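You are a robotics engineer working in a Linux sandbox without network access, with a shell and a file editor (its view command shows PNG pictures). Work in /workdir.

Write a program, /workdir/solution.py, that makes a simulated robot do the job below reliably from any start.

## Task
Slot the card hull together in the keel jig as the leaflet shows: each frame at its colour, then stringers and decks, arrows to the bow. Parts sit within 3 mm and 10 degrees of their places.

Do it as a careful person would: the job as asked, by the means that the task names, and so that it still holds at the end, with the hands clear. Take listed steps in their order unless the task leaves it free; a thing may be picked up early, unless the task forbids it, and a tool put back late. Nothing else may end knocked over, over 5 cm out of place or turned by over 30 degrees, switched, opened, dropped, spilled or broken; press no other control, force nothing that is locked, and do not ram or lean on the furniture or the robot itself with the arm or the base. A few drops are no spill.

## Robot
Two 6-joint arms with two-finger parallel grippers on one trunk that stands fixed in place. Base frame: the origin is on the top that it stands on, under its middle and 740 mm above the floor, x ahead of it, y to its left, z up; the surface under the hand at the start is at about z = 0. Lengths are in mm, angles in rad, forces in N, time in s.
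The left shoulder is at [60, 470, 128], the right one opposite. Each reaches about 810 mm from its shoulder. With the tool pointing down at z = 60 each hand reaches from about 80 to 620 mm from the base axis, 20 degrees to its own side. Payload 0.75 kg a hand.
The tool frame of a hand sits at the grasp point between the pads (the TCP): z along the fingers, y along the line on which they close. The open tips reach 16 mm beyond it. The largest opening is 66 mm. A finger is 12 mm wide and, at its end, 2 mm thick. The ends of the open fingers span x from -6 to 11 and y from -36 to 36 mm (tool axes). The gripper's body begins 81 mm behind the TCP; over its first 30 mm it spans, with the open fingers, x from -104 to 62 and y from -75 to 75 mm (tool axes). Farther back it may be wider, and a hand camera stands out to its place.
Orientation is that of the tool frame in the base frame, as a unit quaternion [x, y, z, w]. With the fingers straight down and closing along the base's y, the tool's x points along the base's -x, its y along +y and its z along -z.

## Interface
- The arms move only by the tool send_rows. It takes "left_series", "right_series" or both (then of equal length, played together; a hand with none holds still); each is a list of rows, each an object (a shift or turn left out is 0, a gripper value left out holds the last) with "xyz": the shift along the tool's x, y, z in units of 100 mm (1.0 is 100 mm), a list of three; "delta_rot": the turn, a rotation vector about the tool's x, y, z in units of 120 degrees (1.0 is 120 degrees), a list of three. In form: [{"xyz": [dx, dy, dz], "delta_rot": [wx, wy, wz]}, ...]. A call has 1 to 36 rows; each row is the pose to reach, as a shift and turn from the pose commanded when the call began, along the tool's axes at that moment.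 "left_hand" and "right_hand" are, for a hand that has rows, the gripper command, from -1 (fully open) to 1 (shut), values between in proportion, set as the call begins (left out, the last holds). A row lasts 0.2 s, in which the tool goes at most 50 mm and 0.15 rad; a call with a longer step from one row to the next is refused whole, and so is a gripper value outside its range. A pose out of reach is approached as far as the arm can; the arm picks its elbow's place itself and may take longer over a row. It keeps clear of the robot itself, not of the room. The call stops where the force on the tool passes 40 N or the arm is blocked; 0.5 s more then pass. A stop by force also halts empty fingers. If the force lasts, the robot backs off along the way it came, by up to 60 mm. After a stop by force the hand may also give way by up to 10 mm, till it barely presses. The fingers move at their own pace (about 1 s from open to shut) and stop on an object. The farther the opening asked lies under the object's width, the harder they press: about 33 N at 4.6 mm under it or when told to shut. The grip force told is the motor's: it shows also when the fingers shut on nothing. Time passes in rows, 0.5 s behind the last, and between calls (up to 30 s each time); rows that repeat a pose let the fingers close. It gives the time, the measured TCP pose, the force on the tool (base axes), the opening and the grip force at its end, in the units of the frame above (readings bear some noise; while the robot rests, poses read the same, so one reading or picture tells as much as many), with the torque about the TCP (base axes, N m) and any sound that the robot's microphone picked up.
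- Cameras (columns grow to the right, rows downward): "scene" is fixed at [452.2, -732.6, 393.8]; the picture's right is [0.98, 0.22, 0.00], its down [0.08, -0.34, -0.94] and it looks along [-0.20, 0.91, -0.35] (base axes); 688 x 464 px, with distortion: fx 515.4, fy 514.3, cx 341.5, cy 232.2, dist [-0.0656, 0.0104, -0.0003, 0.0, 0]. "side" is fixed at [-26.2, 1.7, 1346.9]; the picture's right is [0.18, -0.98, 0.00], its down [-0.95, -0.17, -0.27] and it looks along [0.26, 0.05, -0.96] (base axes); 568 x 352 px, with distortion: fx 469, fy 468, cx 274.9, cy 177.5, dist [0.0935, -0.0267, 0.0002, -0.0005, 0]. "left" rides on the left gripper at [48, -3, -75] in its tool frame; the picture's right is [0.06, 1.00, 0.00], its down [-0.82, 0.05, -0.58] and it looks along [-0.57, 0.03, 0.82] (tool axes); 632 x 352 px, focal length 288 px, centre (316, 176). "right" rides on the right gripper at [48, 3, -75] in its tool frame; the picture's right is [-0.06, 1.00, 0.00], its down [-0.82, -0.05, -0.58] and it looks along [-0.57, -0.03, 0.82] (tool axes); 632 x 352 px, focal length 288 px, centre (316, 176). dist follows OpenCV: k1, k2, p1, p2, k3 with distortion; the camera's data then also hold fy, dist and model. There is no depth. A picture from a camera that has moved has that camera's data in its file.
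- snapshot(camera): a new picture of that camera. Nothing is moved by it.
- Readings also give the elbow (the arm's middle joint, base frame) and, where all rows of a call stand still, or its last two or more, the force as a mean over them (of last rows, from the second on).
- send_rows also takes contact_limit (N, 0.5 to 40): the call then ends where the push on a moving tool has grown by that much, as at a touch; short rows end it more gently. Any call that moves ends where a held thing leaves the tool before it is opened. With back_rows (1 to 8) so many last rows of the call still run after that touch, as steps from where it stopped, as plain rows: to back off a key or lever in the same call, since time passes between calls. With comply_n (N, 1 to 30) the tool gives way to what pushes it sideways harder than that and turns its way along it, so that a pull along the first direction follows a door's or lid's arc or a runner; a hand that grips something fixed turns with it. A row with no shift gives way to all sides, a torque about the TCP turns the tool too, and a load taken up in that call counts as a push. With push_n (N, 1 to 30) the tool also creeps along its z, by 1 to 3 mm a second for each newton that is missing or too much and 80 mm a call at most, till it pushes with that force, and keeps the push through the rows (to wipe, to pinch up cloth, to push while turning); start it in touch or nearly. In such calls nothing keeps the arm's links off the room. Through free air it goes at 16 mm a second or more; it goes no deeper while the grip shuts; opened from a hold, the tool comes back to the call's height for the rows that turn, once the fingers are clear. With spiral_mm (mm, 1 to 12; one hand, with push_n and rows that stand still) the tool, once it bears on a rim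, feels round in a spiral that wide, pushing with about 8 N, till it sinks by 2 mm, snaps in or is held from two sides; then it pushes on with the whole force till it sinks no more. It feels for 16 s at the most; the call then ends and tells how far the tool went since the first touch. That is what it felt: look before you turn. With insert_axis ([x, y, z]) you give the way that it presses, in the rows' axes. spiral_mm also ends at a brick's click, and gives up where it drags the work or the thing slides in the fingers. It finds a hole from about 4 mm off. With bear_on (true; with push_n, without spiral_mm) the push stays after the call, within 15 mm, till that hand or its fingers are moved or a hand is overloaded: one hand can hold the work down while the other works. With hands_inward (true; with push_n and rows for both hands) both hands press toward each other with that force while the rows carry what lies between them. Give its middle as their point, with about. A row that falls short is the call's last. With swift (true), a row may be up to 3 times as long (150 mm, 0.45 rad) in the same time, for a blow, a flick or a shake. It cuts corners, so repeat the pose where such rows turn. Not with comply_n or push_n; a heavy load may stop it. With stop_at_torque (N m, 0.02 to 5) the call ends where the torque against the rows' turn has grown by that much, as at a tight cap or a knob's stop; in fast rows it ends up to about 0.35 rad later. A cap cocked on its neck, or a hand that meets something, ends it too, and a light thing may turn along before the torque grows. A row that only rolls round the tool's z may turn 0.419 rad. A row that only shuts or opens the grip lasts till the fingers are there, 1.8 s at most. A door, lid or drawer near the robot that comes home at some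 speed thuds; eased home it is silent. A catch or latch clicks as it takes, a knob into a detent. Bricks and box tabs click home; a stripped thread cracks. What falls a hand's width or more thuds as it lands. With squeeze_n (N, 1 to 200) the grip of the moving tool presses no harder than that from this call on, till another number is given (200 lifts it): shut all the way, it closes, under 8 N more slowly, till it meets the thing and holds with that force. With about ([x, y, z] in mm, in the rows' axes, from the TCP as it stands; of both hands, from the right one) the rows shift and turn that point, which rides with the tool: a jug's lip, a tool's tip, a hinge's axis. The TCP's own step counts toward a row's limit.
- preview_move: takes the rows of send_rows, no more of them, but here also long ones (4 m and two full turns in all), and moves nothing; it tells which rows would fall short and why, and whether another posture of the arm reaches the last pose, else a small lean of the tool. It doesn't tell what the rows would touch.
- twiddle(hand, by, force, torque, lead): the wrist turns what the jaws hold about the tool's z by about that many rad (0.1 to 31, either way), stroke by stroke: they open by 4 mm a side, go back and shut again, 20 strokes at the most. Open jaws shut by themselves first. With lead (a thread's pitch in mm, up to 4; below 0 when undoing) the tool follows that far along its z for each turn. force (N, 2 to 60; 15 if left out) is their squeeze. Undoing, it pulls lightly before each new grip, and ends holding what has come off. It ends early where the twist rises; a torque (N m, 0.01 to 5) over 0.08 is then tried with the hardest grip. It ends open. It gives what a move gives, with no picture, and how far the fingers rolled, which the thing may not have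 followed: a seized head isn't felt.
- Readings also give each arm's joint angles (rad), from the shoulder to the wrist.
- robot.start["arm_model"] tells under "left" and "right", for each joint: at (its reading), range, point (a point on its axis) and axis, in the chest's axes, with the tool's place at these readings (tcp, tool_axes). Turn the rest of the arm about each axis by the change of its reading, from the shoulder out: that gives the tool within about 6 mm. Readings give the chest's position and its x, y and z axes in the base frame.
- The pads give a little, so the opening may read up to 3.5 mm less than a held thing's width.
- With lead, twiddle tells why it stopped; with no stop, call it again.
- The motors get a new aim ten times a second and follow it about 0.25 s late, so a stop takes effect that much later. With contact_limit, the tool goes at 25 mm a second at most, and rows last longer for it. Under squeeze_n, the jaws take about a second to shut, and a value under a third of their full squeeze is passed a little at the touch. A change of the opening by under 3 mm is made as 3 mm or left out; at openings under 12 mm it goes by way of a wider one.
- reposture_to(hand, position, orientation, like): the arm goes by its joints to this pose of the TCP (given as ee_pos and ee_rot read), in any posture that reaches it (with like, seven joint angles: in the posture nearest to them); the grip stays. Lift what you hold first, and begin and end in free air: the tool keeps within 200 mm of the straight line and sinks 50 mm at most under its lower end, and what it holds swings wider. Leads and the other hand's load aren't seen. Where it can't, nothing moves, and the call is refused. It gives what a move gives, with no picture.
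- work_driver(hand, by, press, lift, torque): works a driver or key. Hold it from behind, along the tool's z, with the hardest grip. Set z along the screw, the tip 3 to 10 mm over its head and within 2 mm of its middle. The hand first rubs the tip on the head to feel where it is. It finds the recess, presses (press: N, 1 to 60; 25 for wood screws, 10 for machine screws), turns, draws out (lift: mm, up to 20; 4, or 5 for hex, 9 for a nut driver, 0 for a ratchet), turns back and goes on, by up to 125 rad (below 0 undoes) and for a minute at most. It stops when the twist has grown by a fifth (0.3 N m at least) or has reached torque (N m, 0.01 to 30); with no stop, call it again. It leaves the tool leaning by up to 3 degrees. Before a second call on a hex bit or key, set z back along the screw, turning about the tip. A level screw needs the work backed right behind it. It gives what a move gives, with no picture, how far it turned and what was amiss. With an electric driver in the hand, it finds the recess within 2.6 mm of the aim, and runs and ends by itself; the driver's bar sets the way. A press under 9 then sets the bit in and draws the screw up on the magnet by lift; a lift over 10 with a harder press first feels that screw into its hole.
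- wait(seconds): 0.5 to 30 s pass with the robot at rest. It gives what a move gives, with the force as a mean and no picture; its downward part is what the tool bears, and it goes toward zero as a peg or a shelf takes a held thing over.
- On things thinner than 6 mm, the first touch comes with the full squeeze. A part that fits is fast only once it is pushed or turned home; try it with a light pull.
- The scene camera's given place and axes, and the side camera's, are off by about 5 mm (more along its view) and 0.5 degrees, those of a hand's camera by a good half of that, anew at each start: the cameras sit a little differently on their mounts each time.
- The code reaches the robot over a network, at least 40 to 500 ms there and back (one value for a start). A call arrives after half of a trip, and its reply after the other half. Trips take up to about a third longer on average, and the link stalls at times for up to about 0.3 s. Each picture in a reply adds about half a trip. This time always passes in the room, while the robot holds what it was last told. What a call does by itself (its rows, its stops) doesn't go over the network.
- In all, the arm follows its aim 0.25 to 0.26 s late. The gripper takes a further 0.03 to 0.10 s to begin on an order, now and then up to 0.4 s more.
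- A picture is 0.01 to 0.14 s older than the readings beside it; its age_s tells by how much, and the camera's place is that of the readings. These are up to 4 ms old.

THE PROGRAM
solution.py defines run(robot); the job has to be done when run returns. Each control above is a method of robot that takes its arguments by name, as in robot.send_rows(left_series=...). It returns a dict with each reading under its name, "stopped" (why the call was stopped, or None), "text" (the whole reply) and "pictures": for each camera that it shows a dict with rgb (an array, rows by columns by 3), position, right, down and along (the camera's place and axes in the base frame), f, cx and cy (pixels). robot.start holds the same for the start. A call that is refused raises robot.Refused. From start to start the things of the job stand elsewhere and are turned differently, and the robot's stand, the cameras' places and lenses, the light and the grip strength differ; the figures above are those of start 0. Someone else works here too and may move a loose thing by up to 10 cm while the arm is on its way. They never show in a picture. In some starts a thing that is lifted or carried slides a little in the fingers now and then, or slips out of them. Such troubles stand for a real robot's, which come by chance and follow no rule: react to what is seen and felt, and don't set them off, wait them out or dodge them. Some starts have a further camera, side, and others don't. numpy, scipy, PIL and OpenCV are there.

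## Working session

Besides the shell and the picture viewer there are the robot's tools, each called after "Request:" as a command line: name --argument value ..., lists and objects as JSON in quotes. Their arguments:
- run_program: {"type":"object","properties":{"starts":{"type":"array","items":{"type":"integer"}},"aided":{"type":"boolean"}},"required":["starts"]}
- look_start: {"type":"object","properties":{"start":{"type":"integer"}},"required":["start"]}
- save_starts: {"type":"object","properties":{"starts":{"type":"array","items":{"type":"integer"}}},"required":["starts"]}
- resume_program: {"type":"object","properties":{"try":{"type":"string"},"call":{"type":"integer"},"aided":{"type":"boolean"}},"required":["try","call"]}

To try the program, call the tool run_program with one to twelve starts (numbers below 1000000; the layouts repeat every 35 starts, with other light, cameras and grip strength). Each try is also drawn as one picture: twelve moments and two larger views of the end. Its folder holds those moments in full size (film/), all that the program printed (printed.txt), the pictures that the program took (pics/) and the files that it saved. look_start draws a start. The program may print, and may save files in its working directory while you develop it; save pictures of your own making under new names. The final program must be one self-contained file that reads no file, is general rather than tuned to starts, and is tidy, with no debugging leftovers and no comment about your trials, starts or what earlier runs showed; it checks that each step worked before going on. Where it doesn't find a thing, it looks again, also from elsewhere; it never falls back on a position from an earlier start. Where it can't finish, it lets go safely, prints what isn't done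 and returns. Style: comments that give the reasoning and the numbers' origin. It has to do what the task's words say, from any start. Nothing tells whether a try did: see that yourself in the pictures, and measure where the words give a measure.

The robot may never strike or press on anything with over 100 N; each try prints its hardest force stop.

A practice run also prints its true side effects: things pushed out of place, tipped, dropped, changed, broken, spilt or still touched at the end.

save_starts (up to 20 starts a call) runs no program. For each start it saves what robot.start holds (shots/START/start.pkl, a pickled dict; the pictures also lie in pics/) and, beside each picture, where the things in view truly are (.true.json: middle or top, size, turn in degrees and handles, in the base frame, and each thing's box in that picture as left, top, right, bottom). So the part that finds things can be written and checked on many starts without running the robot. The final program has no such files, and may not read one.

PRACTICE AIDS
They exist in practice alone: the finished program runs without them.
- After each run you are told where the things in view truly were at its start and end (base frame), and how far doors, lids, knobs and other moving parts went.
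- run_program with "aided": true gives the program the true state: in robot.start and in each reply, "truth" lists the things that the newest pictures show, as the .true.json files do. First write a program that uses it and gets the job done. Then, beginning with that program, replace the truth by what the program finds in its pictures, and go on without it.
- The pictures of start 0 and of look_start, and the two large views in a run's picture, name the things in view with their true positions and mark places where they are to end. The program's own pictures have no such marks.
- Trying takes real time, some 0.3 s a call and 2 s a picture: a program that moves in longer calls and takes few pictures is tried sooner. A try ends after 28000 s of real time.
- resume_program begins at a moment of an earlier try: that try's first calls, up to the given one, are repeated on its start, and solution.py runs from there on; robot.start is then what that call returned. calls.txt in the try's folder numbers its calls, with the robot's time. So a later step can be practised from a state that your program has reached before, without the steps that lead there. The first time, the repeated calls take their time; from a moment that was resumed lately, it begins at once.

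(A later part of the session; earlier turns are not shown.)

Request:
run_program --starts '[1400,1401,1404,1408,1412,1415,1416,1417,1419,1420,1421,1423]'

```text
start 1400: the program ran to its end; ended at 913 s after 651 calls; force stops 0; side effects: none; picture: runs/028_start1400/film.png
truly, at the start (base frame, mm): keel middle [523.0, 75.0, 36.0], turned -90.0 degrees; red frame middle [385.0, 30.0, 31.0], turned -90.0 degrees; orange frame middle [385.0, 190.0, 31.0], turned -90.0 degrees; yellow frame middle [385.0, -50.0, 31.0], turned -90.0 degrees; green frame middle [385.0, 110.0, 31.0], turned -90.0 degrees; teal frame middle [385.0, 230.0, 31.0], turned -90.0 degrees; blue frame middle [385.0, -90.0, 31.0], turned -90.0 degrees; purple frame middle [385.0, 150.0, 31.0], turned -90.0 degrees; pink frame middle [385.0, -10.0, 31.0], turned -90.0 degrees; black frame middle [385.0, 70.0, 31.0], turned -90.0 degrees; stringer middle [459.0, 70.0, 14.0], turned -90.0 degrees; stringer middle [491.0, 63.0, 14.0], turned -90.0 degrees; bow deck middle [378.0, -201.0, 10.0], turned -116.0 degrees; fore deck middle [395.0, 367.0, 10.0], turned 103.0 degrees; middle deck middle [161.0, -228.0, 10.0], turned 58.0 degrees; stern deck middle [111.0, 288.0, 10.0], turned 93.0 degrees
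truly, at the end (base frame, mm): keel middle [267.0, 76.0, 44.0], turned -90.0 degrees; red frame middle [267.0, 221.0, 41.0], turned -90.0 degrees; orange frame middle [267.0, 179.0, 41.0], turned -90.0 degrees; yellow frame middle [267.0, 137.0, 41.0], turned -86.0 degrees; green frame middle [267.0, 94.0, 41.0], turned -89.0 degrees; teal frame middle [267.0, 53.0, 41.0], turned -89.0 degrees; blue frame middle [267.0, 11.0, 41.0], turned -89.0 degrees; purple frame middle [267.0, -31.0, 41.0], turned -90.0 degrees; pink frame middle [267.0, -73.0, 41.0], turned -89.0 degrees; black frame middle [267.0, -115.0, 41.0], turned -90.0 degrees; stringer middle [289.0, 34.0, 58.0], turned -90.0 degrees; stringer middle [245.0, 31.0, 58.0], turned -90.0 degrees; bow deck middle [267.0, 232.0, 76.0], turned -90.0 degrees; fore deck middle [267.0, 116.0, 76.0], turned -90.0 degrees; middle deck middle [267.0, 11.0, 76.0], turned -90.0 degrees; stern deck middle [267.0, -83.0, 76.0], turned -90.0 degrees
The hull is built.

start 1401: the program ran to its end; ended at 1001 s after 591 calls; force stops 0; side effects: none; picture: runs/028_start1401/film.png
truly, at the start (base frame, mm): keel middle [523.0, 75.0, 36.0], turned -90.0 degrees; red frame middle [385.0, 30.0, 31.0], turned -90.0 degrees; orange frame middle [385.0, 190.0, 31.0], turned -90.0 degrees; yellow frame middle [385.0, -50.0, 31.0], turned -90.0 degrees; green frame middle [385.0, 110.0, 31.0], turned -90.0 degrees; teal frame middle [385.0, 230.0, 31.0], turned -90.0 degrees; blue frame middle [385.0, -90.0, 31.0], turned -90.0 degrees; purple frame middle [385.0, 150.0, 31.0], turned -90.0 degrees; pink frame middle [385.0, -10.0, 31.0], turned -90.0 degrees; black frame middle [385.0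, 70.0, 31.0], turned -90.0 degrees; stringer middle [459.0, 70.0, 14.0], turned -90.0 degrees; stringer middle [491.0, 70.0, 14.0], turned -90.0 degrees; bow deck middle [433.0, -274.0, 10.0], turned -73.0 degrees; fore deck middle [378.0, 323.0, 10.0], turned 158.0 degrees; middle deck middle [102.0, -114.0, 10.0], turned 140.0 degrees; stern deck middle [146.0, 270.0, 10.0], turned -74.0 degrees
truly, at the end (base frame, mm): keel middle [267.0, 75.0, 44.0], turned -90.0 degrees; red frame middle [267.0, 220.0, 41.0], turned -90.0 degrees; orange frame middle [267.0, 178.0, 41.0], turned -90.0 degrees; yellow frame middle [267.0, 136.0, 41.0], turned -90.0 degrees; green frame middle [267.0, 94.0, 41.0], turned -90.0 degrees; teal frame middle [267.0, 51.0, 41.0], turned -90.0 degrees; blue frame middle [267.0, 10.0, 41.0], turned -89.0 degrees; purple frame middle [267.0, -33.0, 41.0], turned -88.0 degrees; pink frame middle [267.0, -75.0, 41.0], turned -88.0 degrees; black frame middle [267.0, -117.0, 41.0], turned -90.0 degrees; stringer middle [289.0, 31.0, 58.0], turned -90.0 degrees; stringer middle [245.0, 29.0, 58.0], turned -90.0 degrees; bow deck middle [267.0, 230.0, 76.0], turned -90.0 degrees; fore deck middle [267.0, 114.0, 76.0], turned -90.0 degrees; middle deck middle [267.0, 10.0, 76.0], turned -90.0 degrees; stern deck middle [268.0, -85.0, 76.0], turned -90.0 degrees
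A step failed: the black frame does not come to rest.
The hull is built.

start 1404: the program ran to its end; ended at 934 s after 636 calls; force stops 0; side effects: none; picture: runs/028_start1404/film.png
truly, at the start (base frame, mm): keel middle [523.0, 25.0, 36.0], turned -90.0 degrees; red frame middle [385.0, -20.0, 31.0], turned -90.0 degrees; orange frame middle [385.0, 140.0, 31.0], turned -90.0 degrees; yellow frame middle [385.0, -100.0, 31.0], turned -90.0 degrees; green frame middle [385.0, 60.0, 31.0], turned -90.0 degrees; teal frame middle [385.0, 180.0, 31.0], turned -90.0 degrees; blue frame middle [385.0, -140.0, 31.0], turned -90.0 degrees; purple frame middle [385.0, 100.0, 31.0], turned -90.0 degrees; pink frame middle [385.0, -60.0, 31.0], turned -90.0 degrees; black frame middle [385.0, 20.0, 31.0], turned -90.0 degrees; stringer middle [459.0, 20.0, 14.0], turned -90.0 degrees; stringer middle [491.0, 20.0, 14.0], turned -90.0 degrees; bow deck middle [448.0, -270.0, 10.0], turned -53.0 degrees; fore deck middle [412.0, 283.0, 10.0], turned -25.0 degrees; middle deck middle [80.0, -117.0, 10.0], turned 60.0 degrees; stern deck middle [205.0, 283.0, 10.0], turned 50.0 degrees
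truly, at the end (base frame, mm): keel middle [267.0, 25.0, 44.0], turned -90.0 degrees; red frame middle [267.0, 170.0, 41.0], turned -90.0 degrees; orange frame middle [267.0, 128.0, 41.0], turned -91.0 degrees; yellow frame middle [267.0, 86.0, 41.0], turned -90.0 degrees; green frame middle [267.0, 44.0, 41.0], turned -90.0 degrees; teal frame middle [267.0, 2.0, 41.0], turned -90.0 degrees; blue frame middle [267.0, -40.0, 41.0], turned -89.0 degrees; purple frame middle [267.0, -82.0, 41.0], turned -89.0 degrees; pink frame middle [267.0, -124.0, 41.0], turned -90.0 degrees; black frame middle [267.0, -167.0, 41.0], turned -90.0 degrees; stringer middle [289.0, -21.0, 58.0], turned -90.0 degrees; stringer middle [245.0, -20.0, 58.0], turned -90.0 degrees; bow deck middle [267.0, 181.0, 76.0], turned -90.0 degrees; fore deck middle [267.0, 65.0, 76.0], turned -90.0 degrees; middle deck middle [267.0, -40.0, 76.0], turned -90.0 degrees; stern deck middle [267.0, -134.0, 76.0], turned -90.0 degrees
The hull is built.

start 1408: the program ran to its end; ended at 871 s after 610 calls; force stops 0; side effects: none; picture: runs/028_start1408/film.png
truly, at the start (base frame, mm): keel middle [523.0, 25.0, 36.0], turned -90.0 degrees; red frame middle [385.0, -20.0, 31.0], turned -90.0 degrees; orange frame middle [385.0, 140.0, 31.0], turned -90.0 degrees; yellow frame middle [385.0, -100.0, 31.0], turned -90.0 degrees; green frame middle [385.0, 60.0, 31.0], turned -90.0 degrees; teal frame middle [385.0, 180.0, 31.0], turned -90.0 degrees; blue frame middle [385.0, -140.0, 31.0], turned -90.0 degrees; purple frame middle [385.0, 100.0, 31.0], turned -90.0 degrees; pink frame middle [385.0, -60.0, 31.0], turned -90.0 degrees; black frame middle [385.0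, 20.0, 31.0], turned -90.0 degrees; stringer middle [459.0, 20.0, 14.0], turned -90.0 degrees; stringer middle [491.0, 20.0, 14.0], turned -90.0 degrees; bow deck middle [379.0, -231.0, 10.0], turned -100.0 degrees; fore deck middle [380.0, 399.0, 10.0], turned 47.0 degrees; middle deck middle [114.0, -262.0, 10.0], turned 72.0 degrees; stern deck middle [123.0, 239.0, 10.0], turned 126.0 degrees
truly, at the end (base frame, mm): keel middle [267.0, 26.0, 44.0], turned -90.0 degrees; red frame middle [267.0, 171.0, 41.0], turned -90.0 degrees; orange frame middle [267.0, 129.0, 41.0], turned -90.0 degrees; yellow frame middle [267.0, 87.0, 41.0], turned -90.0 degrees; green frame middle [267.0, 45.0, 41.0], turned -90.0 degrees; teal frame middle [267.0, 3.0, 41.0], turned -90.0 degrees; blue frame middle [267.0, -39.0, 41.0], turned -90.0 degrees; purple frame middle [267.0, -81.0, 41.0], turned -91.0 degrees; pink frame middle [267.0, -123.0, 41.0], turned -90.0 degrees; black frame middle [267.0, -165.0, 41.0], turned -90.0 degrees; stringer middle [289.0, -17.0, 58.0], turned -90.0 degrees; stringer middle [245.0, -18.0, 58.0], turned -90.0 degrees; bow deck middle [267.0, 182.0, 76.0], turned -90.0 degrees; fore deck middle [267.0, 66.0, 76.0], turned -90.0 degrees; middle deck middle [267.0, -39.0, 76.0], turned -90.0 degrees; stern deck middle [267.0, -133.0, 76.0], turned -90.0 degrees
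The hull is built.

start 1412: the program ran to its end; ended at 1194 s after 802 calls; force stops 0; side effects: none; picture: runs/028_start1412/film.png
truly, at the start (base frame, mm): keel middle [473.0, 125.0, 36.0], turned -90.0 degrees; red frame middle [335.0, 80.0, 31.0], turned -90.0 degrees; orange frame middle [335.0, 240.0, 31.0], turned -90.0 degrees; yellow frame middle [335.0, 0.0, 31.0], turned -90.0 degrees; green frame middle [335.0, 160.0, 31.0], turned -90.0 degrees; teal frame middle [335.0, 280.0, 31.0], turned -90.0 degrees; blue frame middle [335.0, -40.0, 31.0], turned -90.0 degrees; purple frame middle [335.0, 200.0, 31.0], turned -90.0 degrees; pink frame middle [335.0, 40.0, 31.0], turned -90.0 degrees; black frame middle [335.0, 120.0, 31.0], turned -90.0 degrees; stringer middle [409.0, 120.0, 14.0], turned -90.0 degrees; stringer middle [441.0, 120.0, 14.0], turned -90.0 degrees; bow deck middle [303.0, -178.0, 10.0], turned -148.0 degrees; fore deck middle [311.0, 434.0, 10.0], turned 38.0 degrees; middle deck middle [102.0, -146.0, 10.0], turned -148.0 degrees; stern deck middle [25.0, 232.0, 10.0], turned 151.0 degrees
truly, at the end (base frame, mm): keel middle [217.0, 125.0, 44.0], turned -90.0 degrees; red frame middle [217.0, 270.0, 41.0], turned -90.0 degrees; orange frame middle [217.0, 228.0, 41.0], turned -90.0 degrees; yellow frame middle [217.0, 186.0, 41.0], turned -86.0 degrees; green frame middle [217.0, 144.0, 41.0], turned -86.0 degrees; teal frame middle [217.0, 102.0, 41.0], turned -86.0 degrees; blue frame middle [217.0, 60.0, 41.0], turned -86.0 degrees; purple frame middle [217.0, 18.0, 41.0], turned -86.0 degrees; pink frame middle [217.0, -24.0, 41.0], turned -86.0 degrees; black frame middle [217.0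, -65.0, 41.0], turned -90.0 degrees; stringer middle [239.0, 83.0, 58.0], turned -90.0 degrees; stringer middle [195.0, 82.0, 58.0], turned -90.0 degrees; bow deck middle [217.0, 282.0, 76.0], turned -90.0 degrees; fore deck middle [217.0, 166.0, 76.0], turned -90.0 degrees; middle deck middle [217.0, 60.0, 76.0], turned -90.0 degrees; stern deck middle [217.0, -33.0, 76.0], turned -90.0 degrees
A step failed: the stern deck is nowhere to be seen.
A step failed: the stern deck is nowhere to be seen.
A step failed: the stern deck is nowhere to be seen.
A step failed: the stern deck is nowhere to be seen.
A step failed: the stern deck is nowhere to be seen.
A step failed: the stern deck is nowhere to be seen.
A step failed: the stern deck is nowhere to be seen.
The hull is built.

start 1415: the program ran to its end; ended at 1023 s after 618 calls; force stops 0; side effects: none; picture: runs/028_start1415/film.png
truly, at the start (base frame, mm): keel middle [523.0, 75.0, 36.0], turned -90.0 degrees; red frame middle [385.0, 30.0, 31.0], turned -90.0 degrees; orange frame middle [385.0, 190.0, 31.0], turned -90.0 degrees; yellow frame middle [385.0, -50.0, 31.0], turned -90.0 degrees; green frame middle [385.0, 110.0, 31.0], turned -90.0 degrees; teal frame middle [385.0, 230.0, 31.0], turned -90.0 degrees; blue frame middle [385.0, -90.0, 31.0], turned -90.0 degrees; purple frame middle [385.0, 150.0, 31.0], turned -90.0 degrees; pink frame middle [385.0, -10.0, 31.0], turned -90.0 degrees; black frame middle [385.0, 70.0, 31.0], turned -90.0 degrees; stringer middle [459.0, 70.0, 14.0], turned -90.0 degrees; stringer middle [491.0, 70.0, 14.0], turned -90.0 degrees; bow deck middle [469.0, -247.0, 10.0], turned -128.0 degrees; fore deck middle [378.0, 386.0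, 10.0], turned 30.0 degrees; middle deck middle [289.0, -251.0, 10.0], turned 67.0 degrees; stern deck middle [139.0, 255.0, 10.0], turned -167.0 degrees
truly, at the end (base frame, mm): keel middle [267.0, 76.0, 44.0], turned -90.0 degrees; red frame middle [267.0, 221.0, 41.0], turned -90.0 degrees; orange frame middle [267.0, 179.0, 41.0], turned -90.0 degrees; yellow frame middle [267.0, 137.0, 41.0], turned -89.0 degrees; green frame middle [267.0, 95.0, 41.0], turned -89.0 degrees; teal frame middle [267.0, 53.0, 41.0], turned -89.0 degrees; blue frame middle [267.0, 11.0, 41.0], turned -89.0 degrees; purple frame middle [267.0, -31.0, 41.0], turned -89.0 degrees; pink frame middle [267.0, -73.0, 41.0], turned -89.0 degrees; black frame middle [267.0, -115.0, 41.0], turned -90.0 degrees; stringer middle [289.0, 33.0, 58.0], turned -90.0 degrees; stringer middle [245.0, 33.0, 58.0], turned -90.0 degrees; bow deck middle [267.0, 232.0, 76.0], turned -90.0 degrees; fore deck middle [267.0, 116.0, 76.0], turned -90.0 degrees; middle deck middle [267.0, 11.0, 76.0], turned -90.0 degrees; stern deck middle [268.0, -83.0, 76.0], turned -90.0 degrees
A step failed: the middle deck is not where it was.
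The hull is built.

start 1416: the program ran to its end; ended at 1085 s after 576 calls; force stops 0; side effects: none; picture: runs/028_start1416/film.png
truly, at the start (base frame, mm): keel middle [473.0, 25.0, 36.0], turned -90.0 degrees; red frame middle [335.0, -20.0, 31.0], turned -90.0 degrees; orange frame middle [335.0, 140.0, 31.0], turned -90.0 degrees; yellow frame middle [335.0, -100.0, 31.0], turned -90.0 degrees; green frame middle [335.0, 60.0, 31.0], turned -90.0 degrees; teal frame middle [335.0, 180.0, 31.0], turned -90.0 degrees; blue frame middle [335.0, -140.0, 31.0], turned -90.0 degrees; purple frame middle [335.0, 100.0, 31.0], turned -90.0 degrees; pink frame middle [335.0, -60.0, 31.0], turned -90.0 degrees; black frame middle [335.0, 20.0, 31.0], turned -90.0 degrees; stringer middle [409.0, 20.0, 14.0], turned -90.0 degrees; stringer middle [441.0, 20.0, 14.0], turned -90.0 degrees; bow deck middle [351.0, -228.0, 10.0], turned 67.0 degrees; fore deck middle [382.0, 304.0, 10.0], turned -56.0 degrees; middle deck middle [145.0, -245.0, 10.0], turned 89.0 degrees; stern deck middle [89.0, 240.0, 10.0], turned 52.0 degrees
truly, at the end (base frame, mm): keel middle [217.0, 25.0, 44.0], turned -90.0 degrees; red frame middle [217.0, 171.0, 41.0], turned -90.0 degrees; orange frame middle [217.0, 129.0, 41.0], turned -90.0 degrees; yellow frame middle [217.0, 87.0, 41.0], turned -90.0 degrees; green frame middle [217.0, 45.0, 41.0], turned -90.0 degrees; teal frame middle [217.0, 3.0, 41.0], turned -90.0 degrees; blue frame middle [217.0, -39.0, 41.0], turned -90.0 degrees; purple frame middle [217.0, -81.0, 41.0], turned -90.0 degrees; pink frame middle [217.0, -123.0, 41.0], turned -90.0 degrees; black frame middle [217.0,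 -165.0, 41.0], turned -90.0 degrees; stringer middle [239.0, -19.0, 58.0], turned -90.0 degrees; stringer middle [195.0, -18.0, 58.0], turned -90.0 degrees; bow deck middle [217.0, 182.0, 76.0], turned -90.0 degrees; fore deck middle [217.0, 66.0, 76.0], turned -90.0 degrees; middle deck middle [217.0, -39.0, 76.0], turned -90.0 degrees; stern deck middle [217.0, -133.0, 76.0], turned -90.0 degrees
A step failed: the middle deck is not where it was.
The hull is built.

start 1417: the program ran to its end; ended at 871 s after 626 calls; force stops 0; side effects: none; picture: runs/028_start1417/film.png
truly, at the start (base frame, mm): keel middle [473.0, 25.0, 36.0], turned -90.0 degrees; red frame middle [335.0, -20.0, 31.0], turned -90.0 degrees; orange frame middle [335.0, 140.0, 31.0], turned -90.0 degrees; yellow frame middle [335.0, -100.0, 31.0], turned -90.0 degrees; green frame middle [335.0, 60.0, 31.0], turned -90.0 degrees; teal frame middle [335.0, 180.0, 31.0], turned -90.0 degrees; blue frame middle [335.0, -140.0, 31.0], turned -90.0 degrees; purple frame middle [335.0, 100.0, 31.0], turned -90.0 degrees; pink frame middle [335.0, -60.0, 31.0], turned -90.0 degrees; black frame middle [335.0, 20.0, 31.0], turned -90.0 degrees; stringer middle [409.0, 20.0, 14.0], turned -90.0 degrees; stringer middle [441.0, 20.0, 14.0], turned -90.0 degrees; bow deck middle [193.0, -243.0, 10.0], turned -139.0 degrees; fore deck middle [425.0, 398.0, 10.0], turned -74.0 degrees; middle deck middle [69.0, -141.0, 10.0], turned 92.0 degrees; stern deck middle [92.0, 267.0, 10.0], turned -127.0 degrees
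truly, at the end (base frame, mm): keel middle [217.0, 26.0, 44.0], turned -90.0 degrees; red frame middle [217.0, 171.0, 41.0], turned -90.0 degrees; orange frame middle [217.0, 129.0, 41.0], turned -90.0 degrees; yellow frame middle [217.0, 86.0, 41.0], turned -88.0 degrees; green frame middle [217.0, 44.0, 41.0], turned -89.0 degrees; teal frame middle [217.0, 3.0, 41.0], turned -88.0 degrees; blue frame middle [217.0, -39.0, 41.0], turned -89.0 degrees; purple frame middle [217.0, -81.0, 41.0], turned -89.0 degrees; pink frame middle [217.0, -123.0, 41.0], turned -89.0 degrees; black frame middle [217.0, -165.0, 41.0], turned -90.0 degrees; stringer middle [239.0, -18.0, 58.0], turned -90.0 degrees; stringer middle [195.0, -19.0, 58.0], turned -90.0 degrees; bow deck middle [217.0, 182.0, 76.0], turned -90.0 degrees; fore deck middle [217.0, 65.0, 76.0], turned -90.0 degrees; middle deck middle [217.0, -39.0, 76.0], turned -90.0 degrees; stern deck middle [217.0, -134.0, 76.0], turned -90.0 degrees
The hull is built.

start 1419: the program ran to its end; ended at 1033 s after 754 calls; force stops 0; side effects: none; picture: runs/028_start1419/film.png
truly, at the start (base frame, mm): keel middle [523.0, 25.0, 36.0], turned -90.0 degrees; red frame middle [385.0, -20.0, 31.0], turned -90.0 degrees; orange frame middle [385.0, 140.0, 31.0], turned -90.0 degrees; yellow frame middle [385.0, -100.0, 31.0], turned -90.0 degrees; green frame middle [385.0, 60.0, 31.0], turned -90.0 degrees; teal frame middle [385.0, 180.0, 31.0], turned -90.0 degrees; blue frame middle [385.0, -140.0, 31.0], turned -90.0 degrees; purple frame middle [385.0, 100.0, 31.0], turned -90.0 degrees; pink frame middle [385.0, -60.0, 31.0], turned -90.0 degrees; black frame middle [385.0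, 20.0, 31.0], turned -90.0 degrees; stringer middle [459.0, 20.0, 14.0], turned -90.0 degrees; stringer middle [491.0, 20.0, 14.0], turned -90.0 degrees; bow deck middle [439.0, -219.0, 10.0], turned -70.0 degrees; fore deck middle [458.0, 331.0, 10.0], turned 96.0 degrees; middle deck middle [109.0, -260.0, 10.0], turned -88.0 degrees; stern deck middle [248.0, 319.0, 10.0], turned -138.0 degrees
truly, at the end (base frame, mm): keel middle [267.0, 25.0, 44.0], turned -90.0 degrees; red frame middle [267.0, 171.0, 41.0], turned -90.0 degrees; orange frame middle [267.0, 129.0, 41.0], turned -90.0 degrees; yellow frame middle [267.0, 87.0, 41.0], turned -91.0 degrees; green frame middle [267.0, 44.0, 41.0], turned -92.0 degrees; teal frame middle [267.0, 2.0, 41.0], turned -92.0 degrees; blue frame middle [267.0, -40.0, 41.0], turned -92.0 degrees; purple frame middle [267.0, -82.0, 41.0], turned -92.0 degrees; pink frame middle [267.0, -124.0, 41.0], turned -91.0 degrees; black frame middle [267.0, -166.0, 41.0], turned -93.0 degrees; stringer middle [289.0, -18.0, 58.0], turned -90.0 degrees; stringer middle [245.0, -18.0, 58.0], turned -90.0 degrees; bow deck middle [266.0, 181.0, 76.0], turned -90.0 degrees; fore deck middle [267.0, 65.0, 76.0], turned -90.0 degrees; middle deck middle [267.0, -40.0, 76.0], turned -90.0 degrees; stern deck middle [267.0, -133.0, 76.0], turned -90.0 degrees
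A step failed: the near stringer does not go in.
The hull is built.

start 1420: the program ran to its end; ended at 845 s after 612 calls; force stops 0; side effects: none; picture: runs/028_start1420/film.png
truly, at the start (base frame, mm): keel middle [473.0, 25.0, 36.0], turned -90.0 degrees; red frame middle [335.0, -20.0, 31.0], turned -90.0 degrees; orange frame middle [335.0, 140.0, 31.0], turned -90.0 degrees; yellow frame middle [335.0, -100.0, 31.0], turned -90.0 degrees; green frame middle [335.0, 60.0, 31.0], turned -90.0 degrees; teal frame middle [335.0, 180.0, 31.0], turned -90.0 degrees; blue frame middle [335.0, -140.0, 31.0], turned -90.0 degrees; purple frame middle [335.0, 100.0, 31.0], turned -90.0 degrees; pink frame middle [335.0, -60.0, 31.0], turned -90.0 degrees; black frame middle [335.0, 20.0, 31.0], turned -90.0 degrees; stringer middle [409.0, 20.0, 14.0], turned -90.0 degrees; stringer middle [441.0, 20.0, 14.0], turned -90.0 degrees; bow deck middle [243.0, -325.0, 10.0], turned -32.0 degrees; fore deck middle [389.0, 333.0, 10.0], turned 72.0 degrees; middle deck middle [78.0, -223.0, 10.0], turned 0.0 degrees; stern deck middle [101.0, 281.0, 10.0], turned 165.0 degrees
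truly, at the end (base frame, mm): keel middle [217.0, 26.0, 44.0], turned -90.0 degrees; red frame middle [217.0, 171.0, 41.0], turned -90.0 degrees; orange frame middle [217.0, 129.0, 41.0], turned -90.0 degrees; yellow frame middle [217.0, 87.0, 41.0], turned -90.0 degrees; green frame middle [217.0, 45.0, 41.0], turned -90.0 degrees; teal frame middle [217.0, 3.0, 41.0], turned -90.0 degrees; blue frame middle [217.0, -39.0, 41.0], turned -90.0 degrees; purple frame middle [217.0, -81.0, 41.0], turned -90.0 degrees; pink frame middle [217.0, -123.0, 41.0], turned -90.0 degrees; black frame middle [217.0, -165.0, 41.0], turned -91.0 degrees; stringer middle [239.0, -18.0, 58.0], turned -90.0 degrees; stringer middle [195.0, -17.0, 58.0], turned -90.0 degrees; bow deck middle [217.0, 182.0, 76.0], turned -90.0 degrees; fore deck middle [217.0, 66.0, 76.0], turned -90.0 degrees; middle deck middle [217.0, -40.0, 76.0], turned -90.0 degrees; stern deck middle [217.0, -134.0, 76.0], turned -90.0 degrees
The hull is built.

start 1421: the program ran to its end; ended at 885 s after 638 calls; force stops 0; side effects: none; picture: runs/028_start1421/film.png
truly, at the start (base frame, mm): keel middle [523.0, 25.0, 36.0], turned -90.0 degrees; red frame middle [385.0, -20.0, 31.0], turned -90.0 degrees; orange frame middle [385.0, 140.0, 31.0], turned -90.0 degrees; yellow frame middle [385.0, -100.0, 31.0], turned -90.0 degrees; green frame middle [385.0, 60.0, 31.0], turned -90.0 degrees; teal frame middle [385.0, 180.0, 31.0], turned -90.0 degrees; blue frame middle [385.0, -140.0, 31.0], turned -90.0 degrees; purple frame middle [385.0, 100.0, 31.0], turned -90.0 degrees; pink frame middle [385.0, -60.0, 31.0], turned -90.0 degrees; black frame middle [385.0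, 20.0, 31.0], turned -90.0 degrees; stringer middle [459.0, 20.0, 14.0], turned -90.0 degrees; stringer middle [491.0, 20.0, 14.0], turned -90.0 degrees; bow deck middle [352.0, -295.0, 10.0], turned -106.0 degrees; fore deck middle [379.0, 403.0, 10.0], turned 160.0 degrees; middle deck middle [59.0, -151.0, 10.0], turned 52.0 degrees; stern deck middle [110.0, 291.0, 10.0], turned -91.0 degrees
truly, at the end (base frame, mm): keel middle [267.0, 24.0, 44.0], turned -90.0 degrees; red frame middle [267.0, 170.0, 41.0], turned -90.0 degrees; orange frame middle [267.0, 128.0, 41.0], turned -90.0 degrees; yellow frame middle [267.0, 85.0, 41.0], turned -89.0 degrees; green frame middle [267.0, 43.0, 41.0], turned -89.0 degrees; teal frame middle [267.0, 2.0, 41.0], turned -91.0 degrees; blue frame middle [267.0, -41.0, 41.0], turned -91.0 degrees; purple frame middle [267.0, -83.0, 41.0], turned -90.0 degrees; pink frame middle [267.0, -125.0, 41.0], turned -90.0 degrees; black frame middle [267.0, -167.0, 41.0], turned -90.0 degrees; stringer middle [289.0, -20.0, 58.0], turned -90.0 degrees; stringer middle [245.0, -20.0, 58.0], turned -90.0 degrees; bow deck middle [267.0, 181.0, 76.0], turned -90.0 degrees; fore deck middle [267.0, 65.0, 76.0], turned -90.0 degrees; middle deck middle [267.0, -40.0, 76.0], turned -90.0 degrees; stern deck middle [267.0, -135.0, 76.0], turned -90.0 degrees
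A step failed: the keel does not go in.
The hull is built.

start 1423: the program ran to its end; ended at 778 s after 576 calls; force stops 0; side effects: none; picture: runs/028_start1423/film.png
truly, at the start (base frame, mm): keel middle [523.0, 75.0, 36.0], turned -90.0 degrees; red frame middle [385.0, 30.0, 31.0], turned -90.0 degrees; orange frame middle [385.0, 190.0, 31.0], turned -90.0 degrees; yellow frame middle [385.0, -50.0, 31.0], turned -90.0 degrees; green frame middle [385.0, 110.0, 31.0], turned -90.0 degrees; teal frame middle [385.0, 230.0, 31.0], turned -90.0 degrees; blue frame middle [385.0, -90.0, 31.0], turned -90.0 degrees; purple frame middle [385.0, 150.0, 31.0], turned -90.0 degrees; pink frame middle [385.0, -10.0, 31.0], turned -90.0 degrees; black frame middle [385.0, 70.0, 31.0], turned -90.0 degrees; stringer middle [459.0, 70.0, 14.0], turned -90.0 degrees; stringer middle [491.0, 70.0, 14.0], turned -90.0 degrees; bow deck middle [372.0, -228.0, 10.0], turned 79.0 degrees; fore deck middle [360.0, 332.0, 10.0], turned 105.0 degrees; middle deck middle [134.0, -202.0, 10.0], turned -93.0 degrees; stern deck middle [157.0, 261.0, 10.0], turned -85.0 degrees
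truly, at the end (base frame, mm): keel middle [267.0, 75.0, 44.0], turned -90.0 degrees; red frame middle [267.0, 220.0, 41.0], turned -90.0 degrees; orange frame middle [267.0, 178.0, 41.0], turned -90.0 degrees; yellow frame middle [267.0, 136.0, 41.0], turned -90.0 degrees; green frame middle [267.0, 94.0, 41.0], turned -90.0 degrees; teal frame middle [267.0, 52.0, 41.0], turned -90.0 degrees; blue frame middle [267.0, 10.0, 41.0], turned -90.0 degrees; purple frame middle [267.0, -32.0, 41.0], turned -89.0 degrees; pink frame middle [267.0, -74.0, 41.0], turned -89.0 degrees; black frame middle [267.0, -115.0, 41.0], turned -90.0 degrees; stringer middle [289.0, 32.0, 58.0], turned -90.0 degrees; stringer middle [245.0, 30.0, 58.0], turned -90.0 degrees; bow deck middle [266.0, 232.0, 76.0], turned -90.0 degrees; fore deck middle [266.0, 116.0, 76.0], turned -90.0 degrees; middle deck middle [266.0, 10.0, 76.0], turned -90.0 degrees; stern deck middle [267.0, -83.0, 76.0], turned -90.0 degrees
The hull is built.
```

View /workdir/runs/028_start1412/film.png

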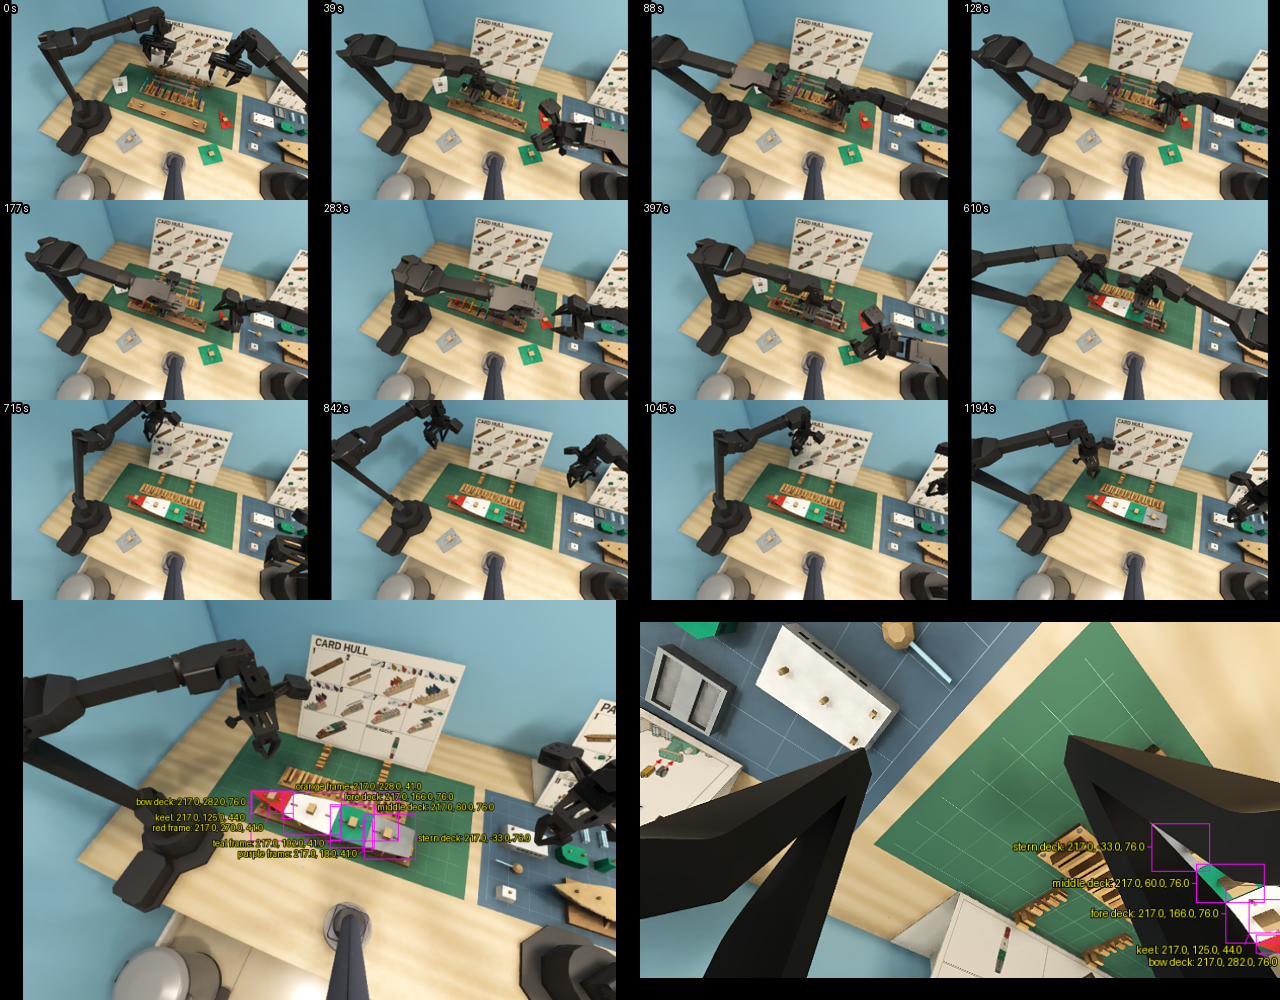

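```bash
cd /workdir; ls runs/028_start1412 runs/028_start1412/film; cat runs/028_start1412/printed.txt; ls runs/028_start1412/pics | wc -l; tail -n 260 runs/028_start1412/calls.txt | cut -c1-110 | awk 'NR%6==0'; ls src; wc -l src/*
```

```text
runs/028_start1412:
calls.txt
film
film.png
pics
printed.txt
solution.py

runs/028_start1412/film:
00_0s.png
01_39s.png
02_88s.png
03_128s.png
04_177s.png
05_283s.png
06_397s.png
07_610s.png
08_715s.png
09_842s.png
10_1045s.png
11_1194s.png
A step failed: the stern deck is nowhere to be seen.
A step failed: the stern deck is nowhere to be seen.
A step failed: the stern deck is nowhere to be seen.
A step failed: the stern deck is nowhere to be seen.
A step failed: the stern deck is nowhere to be seen.
A step failed: the stern deck is nowhere to be seen.
A step failed: the stern deck is nowhere to be seen.
The hull is built.
732
548 735.7 s send_rows
554 747.2 s send_rows
560 758.8 s send_rows
566 769.4 s send_rows
572 782.5 s send_rows
578 792.8 s send_rows
584 804.8 s send_rows
590 817.1 s send_rows
596 826.7 s send_rows
602 838.9 s send_rows
608 848.3 s send_rows
614 860.4 s send_rows
620 873.3 s send_rows
626 882.5 s send_rows
632 895.4 s send_rows
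638 903.9 s send_rows
644 916.3 s send_rows
650 928.6 s send_rows
656 939.2 s send_rows
662 951.3 s send_rows
668 961.1 s send_rows
674 972.7 s send_rows
680 984.1 s send_rows
686 994.6 s send_rows
692 1007.3 s send_rows
698 1017.4 s send_rows
704 1028.7 s send_rows
710 1040.7 s send_rows
716 1050.3 s send_rows
722 1062.5 s send_rows
728 1071.7 s send_rows
734 1084.4 s send_rows
740 1097.0 s send_rows
746 1106.2 s send_rows
752 1118.9 s send_rows
758 1127.2 s send_rows
764 1139.7 s send_rows
770 1150.6 s send_rows
776 1156.1 s send_rows
782 1170.6 s send_rows
788 1175.3 s send_rows
794 1181.7 s send_rows
800 1187.8 s snapshot
a_head.py
b_models.py
c_view.py
d_world.py
e_hand.py
f_room.py
g_rig.py
h_find.py
i_parts.py
j_job.py
   100 src/a_head.py
   195 src/b_models.py
   165 src/c_view.py
   290 src/d_world.py
   190 src/e_hand.py
   172 src/f_room.py
   128 src/g_rig.py
   123 src/h_find.py
   190 src/i_parts.py
   522 src/j_job.py
  2075 total
```

```bash
cd /workdir; cat src/h_find.py; cat src/g_rig.py
```

```text
# ---------------------------------------------------------------- finding parts by colour

def tinted(picture, drawing):
    """The picture's hues, less the light's and the camera's cast, as the bench's known paints show it."""
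    known = np.isin(drawing.paints, ('mat', 'wood'))[drawing.face]
    if known.sum() < 500:
        return picture.hues
    return picture.hues - np.median(picture.hues[known] - drawing.hues[drawing.face[known]], 0).astype(np.float32)


def unlike(hues, paint, shades=(1, 0.7)):
    """The squared distance of hues from a paint in the likeliest shade. Strong colours scatter more."""
    wanted = hues_of(np.outer(shades, PAINT[paint]))
    scatter = np.r_[0.45, np.full(2, 0.06 + 0.11 * norm(wanted[0, 1:]))].astype(np.float32)
    return np.min([np.sum(((hues - shaded) / scatter) ** 2, -1) for shaded in wanted], 0)


def rack_colours(world, views, frames):
    """The frames' colours along the rack, from pictures of it: each colour is given out once."""
    shapes, seen = [frame_shape(colour) for colour in ('red', 'blue')], [[] for _ in RACK_SLOTS]
    for picture, viewer in views:
        # What a slot shows with the narrowest frames in the rack as well as with the widest is its own frame.
        drawings = [world.draw(picture, viewer, [(shape, slot) for slot in RACK_SLOTS], frames) for shape in shapes]
        hues = tinted(picture, drawings[1])
        for k, pixels in enumerate(seen):
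            own = np.all([drawing.owner[drawing.face] == k for drawing in drawings], 0)
            pixels.append(hues[cv2.erode(own.astype(np.uint8), np.ones((3, 3))) > 0])
    seen = [np.vstack(pixels) for pixels in seen]
    if min(map(len, seen)) < 20:
        return None
    costs = [[np.log1p(unlike(pixels, colour, (1, 0.7, 0.5, 0.35))).mean() for colour in FRAMES] for pixels in seen]
    return [list(FRAMES)[k] for k in linear_sum_assignment(costs)[1]]


def probes(shape, random):
    """Points on a part's upper faces with the paint that each should show, and points round the part.

    Each paint gets as many points as it has area, within 12 to 60, so that a knob counts too.
    """
    upper = [k for k, normal in enumerate(shape.normals) if normal[2] > 0.9]
    flat = random.uniform(shape.corners[:, :2].min(0) - 9, shape.corners[:, :2].max(0) + 9, (1500, 2))
    depth = np.array([[cv2.pointPolygonTest(shape.faces[k][:, :2].astype(np.float32), tuple(p), True) for p in flat]
                      for k in upper])
    on = {}
    for i, k in enumerate(upper):
        if shape.paints[k] not in ('none', 'ink'):
            bare = flat[(depth[i] > 0.7) & (depth[i + 1:] < -2).all(0)]
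            on[shape.paints[k]] = np.insert(bare[:max(12, min(60, len(bare) // 10))], 2, shape.faces[k][0, 2], 1)
    return on, np.insert(flat[(depth[0] < -2) & (depth[0] > -9)][:60], 2, shape.faces[upper[0]][0, 2], 1)


def on_table(points):
    """Which points lie where a part of this kit can be: another kit has the table from y = -420 on."""
    return (np.abs(points[:, :2] - (-100, 100)) < (380, 530)).all(1)


def spot(world, picture, viewer, part, rest, lean, middle, radius):
    """The likeliest pose of a part that is the right way up on the height rest, and its score from 0 to 1.

    It may lean on something by up to lean. Only places within a radius of some middle come into question.
    """
    random, camera = world.random, viewer.camera()[0]
    on, around = probes(part.shape, random)
    drawing = world.draw(picture, viewer, without=[part])
    pixels = np.dstack(np.indices(picture.size[::-1])[::-1])
    rays = np.insert((pixels - picture.centre) / picture.focal, 2, 1, 2) @ camera[:3, :3].T
    hues, cover = tinted(picture, drawing), drawing.near.astype(np.float32)
    cover[[0, -1]] = cover[:, [0, -1]] = 1  # what is outside the picture is hidden too
    likes = [np.exp(-0.25 * unlike(hues, paint)) for paint in on]
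    # The main paint must not go on round the part; where that is hidden, it counts half.
    tests = [(like, points, 0) for like, points in zip(likes, on.values())] + [(1 - likes[0], around, 0.5)]
    rays = rays[(likes[0] > 0.4) & (rays[..., 2] < np.minimum((rest + 2 - camera[2, 3]) * cover, -1e-3))]
    rays /= rays[:, 2:]  # each now rises by 1
    spots = camera[:3, 3] + rays * (rest - camera[2, 3])
    near = on_table(spots) & (norm((spots - middle)[:, :2], axis=1) < radius)
    rays = rays[near][np.unique(np.round(spots[near] / 3), axis=0, return_index=True)[1]]
    if len(rays) < 20:
        return None, 0.0

    def laid(guesses):
        """The turns and origins for rows of x, y, a lean about both, and a yaw. Its low edge is some 50 out."""
        leans, yaws = (Rotation.from_rotvec(guesses[:, 2:] * axes) for axes in ((1, 1, 0), UP))
        return (leans * yaws).as_matrix(), np.c_[guesses[:, :2], rest + 50 * np.sin(leans.magnitude())]

    def share(layer, points, if_hidden):
        points = carry(inv(camera), points @ turns.swapaxes(1, 2) + origins[:, None])
        pixels = picture.pixels(points)
        return np.where(sample(cover, pixels) * points[..., 2] > 1, if_hidden, sample(layer, pixels)).mean(1)

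    # Each first guess lays some point of the part on a pixel of its paint, turned any way. The best breed.
    guesses = random.uniform(-1, 1, (6000, 5)) * (0, 0, lean, lean, np.pi)
    turns, origins = laid(guesses)
    points = origins + np.einsum('nij,nj->ni', turns, random.choice(tests[0][1], len(guesses)))
    shown = camera[:3, 3] + random.choice(rays, len(guesses)) * (points[:, 2:] - camera[2, 3])
    guesses[:, :2] = (shown - points)[:, :2]
    for size in (8, 8, 6, 6, 4, 3, 2, 1.5, 1, 0):
        turns, origins = laid(guesses)
        shares = [share(*test) for test in tests]
        score = (shares[0] + shares[-1] - 1) * (0.5 + 0.5 * shares[-2])
        best = np.argsort(-score)[:80]
        guesses = np.tile(guesses[best], (12, 1))
        guesses[80:] += random.normal(size=guesses[80:].shape) * size * (1, 1, lean / 60, lean / 60, 1 / 50)
    return pose(turns[best[0]], origins[best[0]]), score.max()


def arrow_contrast(world, view, deck, yaw):
    """How much darker than the deck beside it a picture is where the arrow is, were the deck turned by yaw.

    The arrow gives 0.6 to 1.5 and bare card under 0.15. None if that place doesn't show.
    """
    (picture, viewer), drawing = view, world.draw(*view)
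    points = np.array([(x, deck.keys[0, 1] + y, 4) for x in (0, -7, 7) for y in (10, 11.5)])
    pixels = picture.pixels(carry(inv(viewer.camera()[0]) @ deck.place @ deck.spun(yaw), points))
    columns, rows = np.round(pixels).astype(int).T
    if (pixels < 1).any() or (pixels > picture.size - 2).any():
        return None
    faces = drawing.face[rows, columns]
    if (drawing.owner[faces] != world.bodies().index(deck)).any() or (drawing.paints[faces] == 'block').any():
        return None
    light = np.log(sample(picture.smooth, pixels[None])[0].max(1) + 10).reshape(3, 2).mean(1)
    return light[1:].min() - light[0]


# ---------------------------------------------------------------- the robot

class Trouble(Exception):
    """A step didn't work."""


class Rig:
    """The robot's calls, with the world kept up to date."""

    def __init__(self, robot):
        self.robot, self.world = robot, World()
        self.hands = self.world.hands = [Hand(self.world, name, robot.start) for name in ('left', 'right')]

    def other(self, hand):
        return self.hands[hand is self.hands[0]]

    def rest_of(self, hand):
        """The other arm and its load, as something to keep clear of."""
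        other = self.other(hand)
        return [balls(other, other.tool, other.q)] + [balls_of(part, part.place) for part in other.loads]

    def call(self, control, **arguments):
        try:
            reply = getattr(self.robot, control)(**arguments)
        except self.robot.Refused as refusal:
            raise Trouble(f'the robot refused a call: {refusal}') from refusal
        for hand in self.hands:
            hand.take(reply)
        return reply

    def anchor(self, hand):
        """Rows count from the commanded pose, which isn't read. This sets it without moving the hand."""
        aim = hand.commands([hand.q])[0][0]
        try:
            self.call('reposture_to', hand=hand.name, position=aim[:3, 3].tolist(),
                      orientation=quaternion(aim[:3, :3]).tolist(), like=np.insert(hand.q, 2, 0).tolist())
        except Trouble:
            aim = hand.read
        hand.sent = aim

    def follow(self, hand, path, opening=None, squeeze=200, step=35.0, free=True):
        """Takes the joints along a path. free tells that the hand touches nothing on the way.

        A joint that turns back has its command jump across its band. Done in one row, that would make it
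        overshoot by up to 7 mm, so the jump is spread over rows that are little longer than the path's.
        """
        if hand.sent is None:
            self.anchor(hand)
        aims, led = hand.commands(path)
        aims = [m for a, b in zip([hand.sent] + aims, aims) for m in between(a, b, 1.3 * step)]
        jaws = {}
        if opening is not None:
            hand.shut = opening == 0
            jaws = {hand.name + '_hand': float(np.clip(1 - opening / 33, -1, 1)), 'squeeze_n': squeeze}
        for first in range(0, len(aims), 36):
            steps = [inv(hand.sent) @ aim for aim in aims[first:first + 36]]
            rows = [dict(xyz=(m[:3, 3] / 100).tolist(),
                         delta_rot=(np.degrees(rotation_vector(m[:3, :3])) / 120).tolist()) for m in steps]
            reply = self.call('send_rows', **{hand.name + '_series': rows}, **jaws)
            if reply['stopped'] or 'out of reach' in reply['text']:
                hand.sent = None
                raise Trouble(f'the {hand.name} arm stopped: {reply["stopped"] or "out of reach"}')
            hand.sent = hand.sent @ steps[-1]
        if free:  # each call has a scatter of its own, so only a fifth of a miss is put down to the joints
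            hand.lag += 0.2 * led * np.clip(hand.q - path[-1], -0.01, 0.01)

    def go(self, hand, *goals, step=22.0, **how):
        """Moves straight from goal to goal."""
        tools = [m for a, b in zip((hand.tool,) + goals, goals) for m in between(a, b, step)]
        path = trace(hand, tools, hand.q)
        if path is None:
            raise Trouble(f'the {hand.name} arm does not reach')
        self.follow(hand, path + path[-1:], step=step, **how)

    def travel(self, hand, goal, **how):
        path = route(hand, goal, self.rest_of(hand))
        if path is None:
            raise Trouble(f'the {hand.name} arm finds no way')
        self.follow(hand, path + path[-1:], **how)

    def jaws(self, hand, opening, squeeze=200):
        """Opens or shuts the fingers, which take up to 1.4 s, while the arm stays."""
        self.follow(hand, [hand.q] * 6, opening, squeeze, free=False)

    def view(self, hand):
        picture = Picture(self.robot.snapshot(camera=hand.name)['pictures'][hand.name])
        hand.take_picture(picture)
        for each in self.hands:
            each.age()
        return picture, hand

    def look(self, hand):
        """Takes a picture with a hand's camera into the filter."""
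        view = self.view(hand)
        if not self.world.see([view]):
            raise Trouble(f'the {hand.name} camera does not make out the bench')
        return view

    def take_stand(self, hand, stands, others=()):
        """Takes an empty hand to the first of some poses that suits the arm and is clear of the others."""
        others = self.rest_of(hand) + list(others)
        for least, tool in itertools.product((0.75, 0.4, 0.15), stands):
            if tool[2, 3] > KNOB_TOP + 28 and ease(hand, [tool], others) > least:
                if path := route(hand, tool, self.rest_of(hand)):
                    return self.follow(hand, path, 66)
        raise Trouble(f'the {hand.name} arm finds no place to look from')

    def stand_by(self, hand, point, facings, others=()):
        """Has a hand watch a point from the side, from as near as may be to one of the facings."""
        views = sorted(itertools.product(facings, (0, 20, -20, 40, -40), (190, 230, 280, 340, 420), (120, 170)),
                       key=lambda view: abs(view[1]) / 90 + view[2] / 300 + view[3] / 600)
        self.take_stand(hand, [gaze(hand, point, facing + off, *rest) for facing, off, *rest in views], others)

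    def overlook(self, hand, point, height, facings=range(-180, 180, 45)):
        """Has a hand look down on a point. It turns as little as it can."""
        now = heading(hand.tool @ pose(DOWN))
        stands = [gaze(hand, point, facing, height * slant, height) for slant in (0.35, 0.7, 0, 1.1)
                  for facing in sorted(facings, key=lambda facing: abs((facing - now + 180) % 360 - 180))]
        if min(apart(balls(hand, stands[0], hand.q), other) for other in self.rest_of(hand)) < 60:
            self.withdraw(self.other(hand))
        self.take_stand(hand, stands)

    def withdraw(self, hand):
        """Takes an empty hand up and to its own side."""
        point = carry(self.world.base()[0], (260, 300 * hand.side, 200))
        self.take_stand(hand, [grip(point, facing * hand.side, 0) for facing in (-45, 0, -90)])
```

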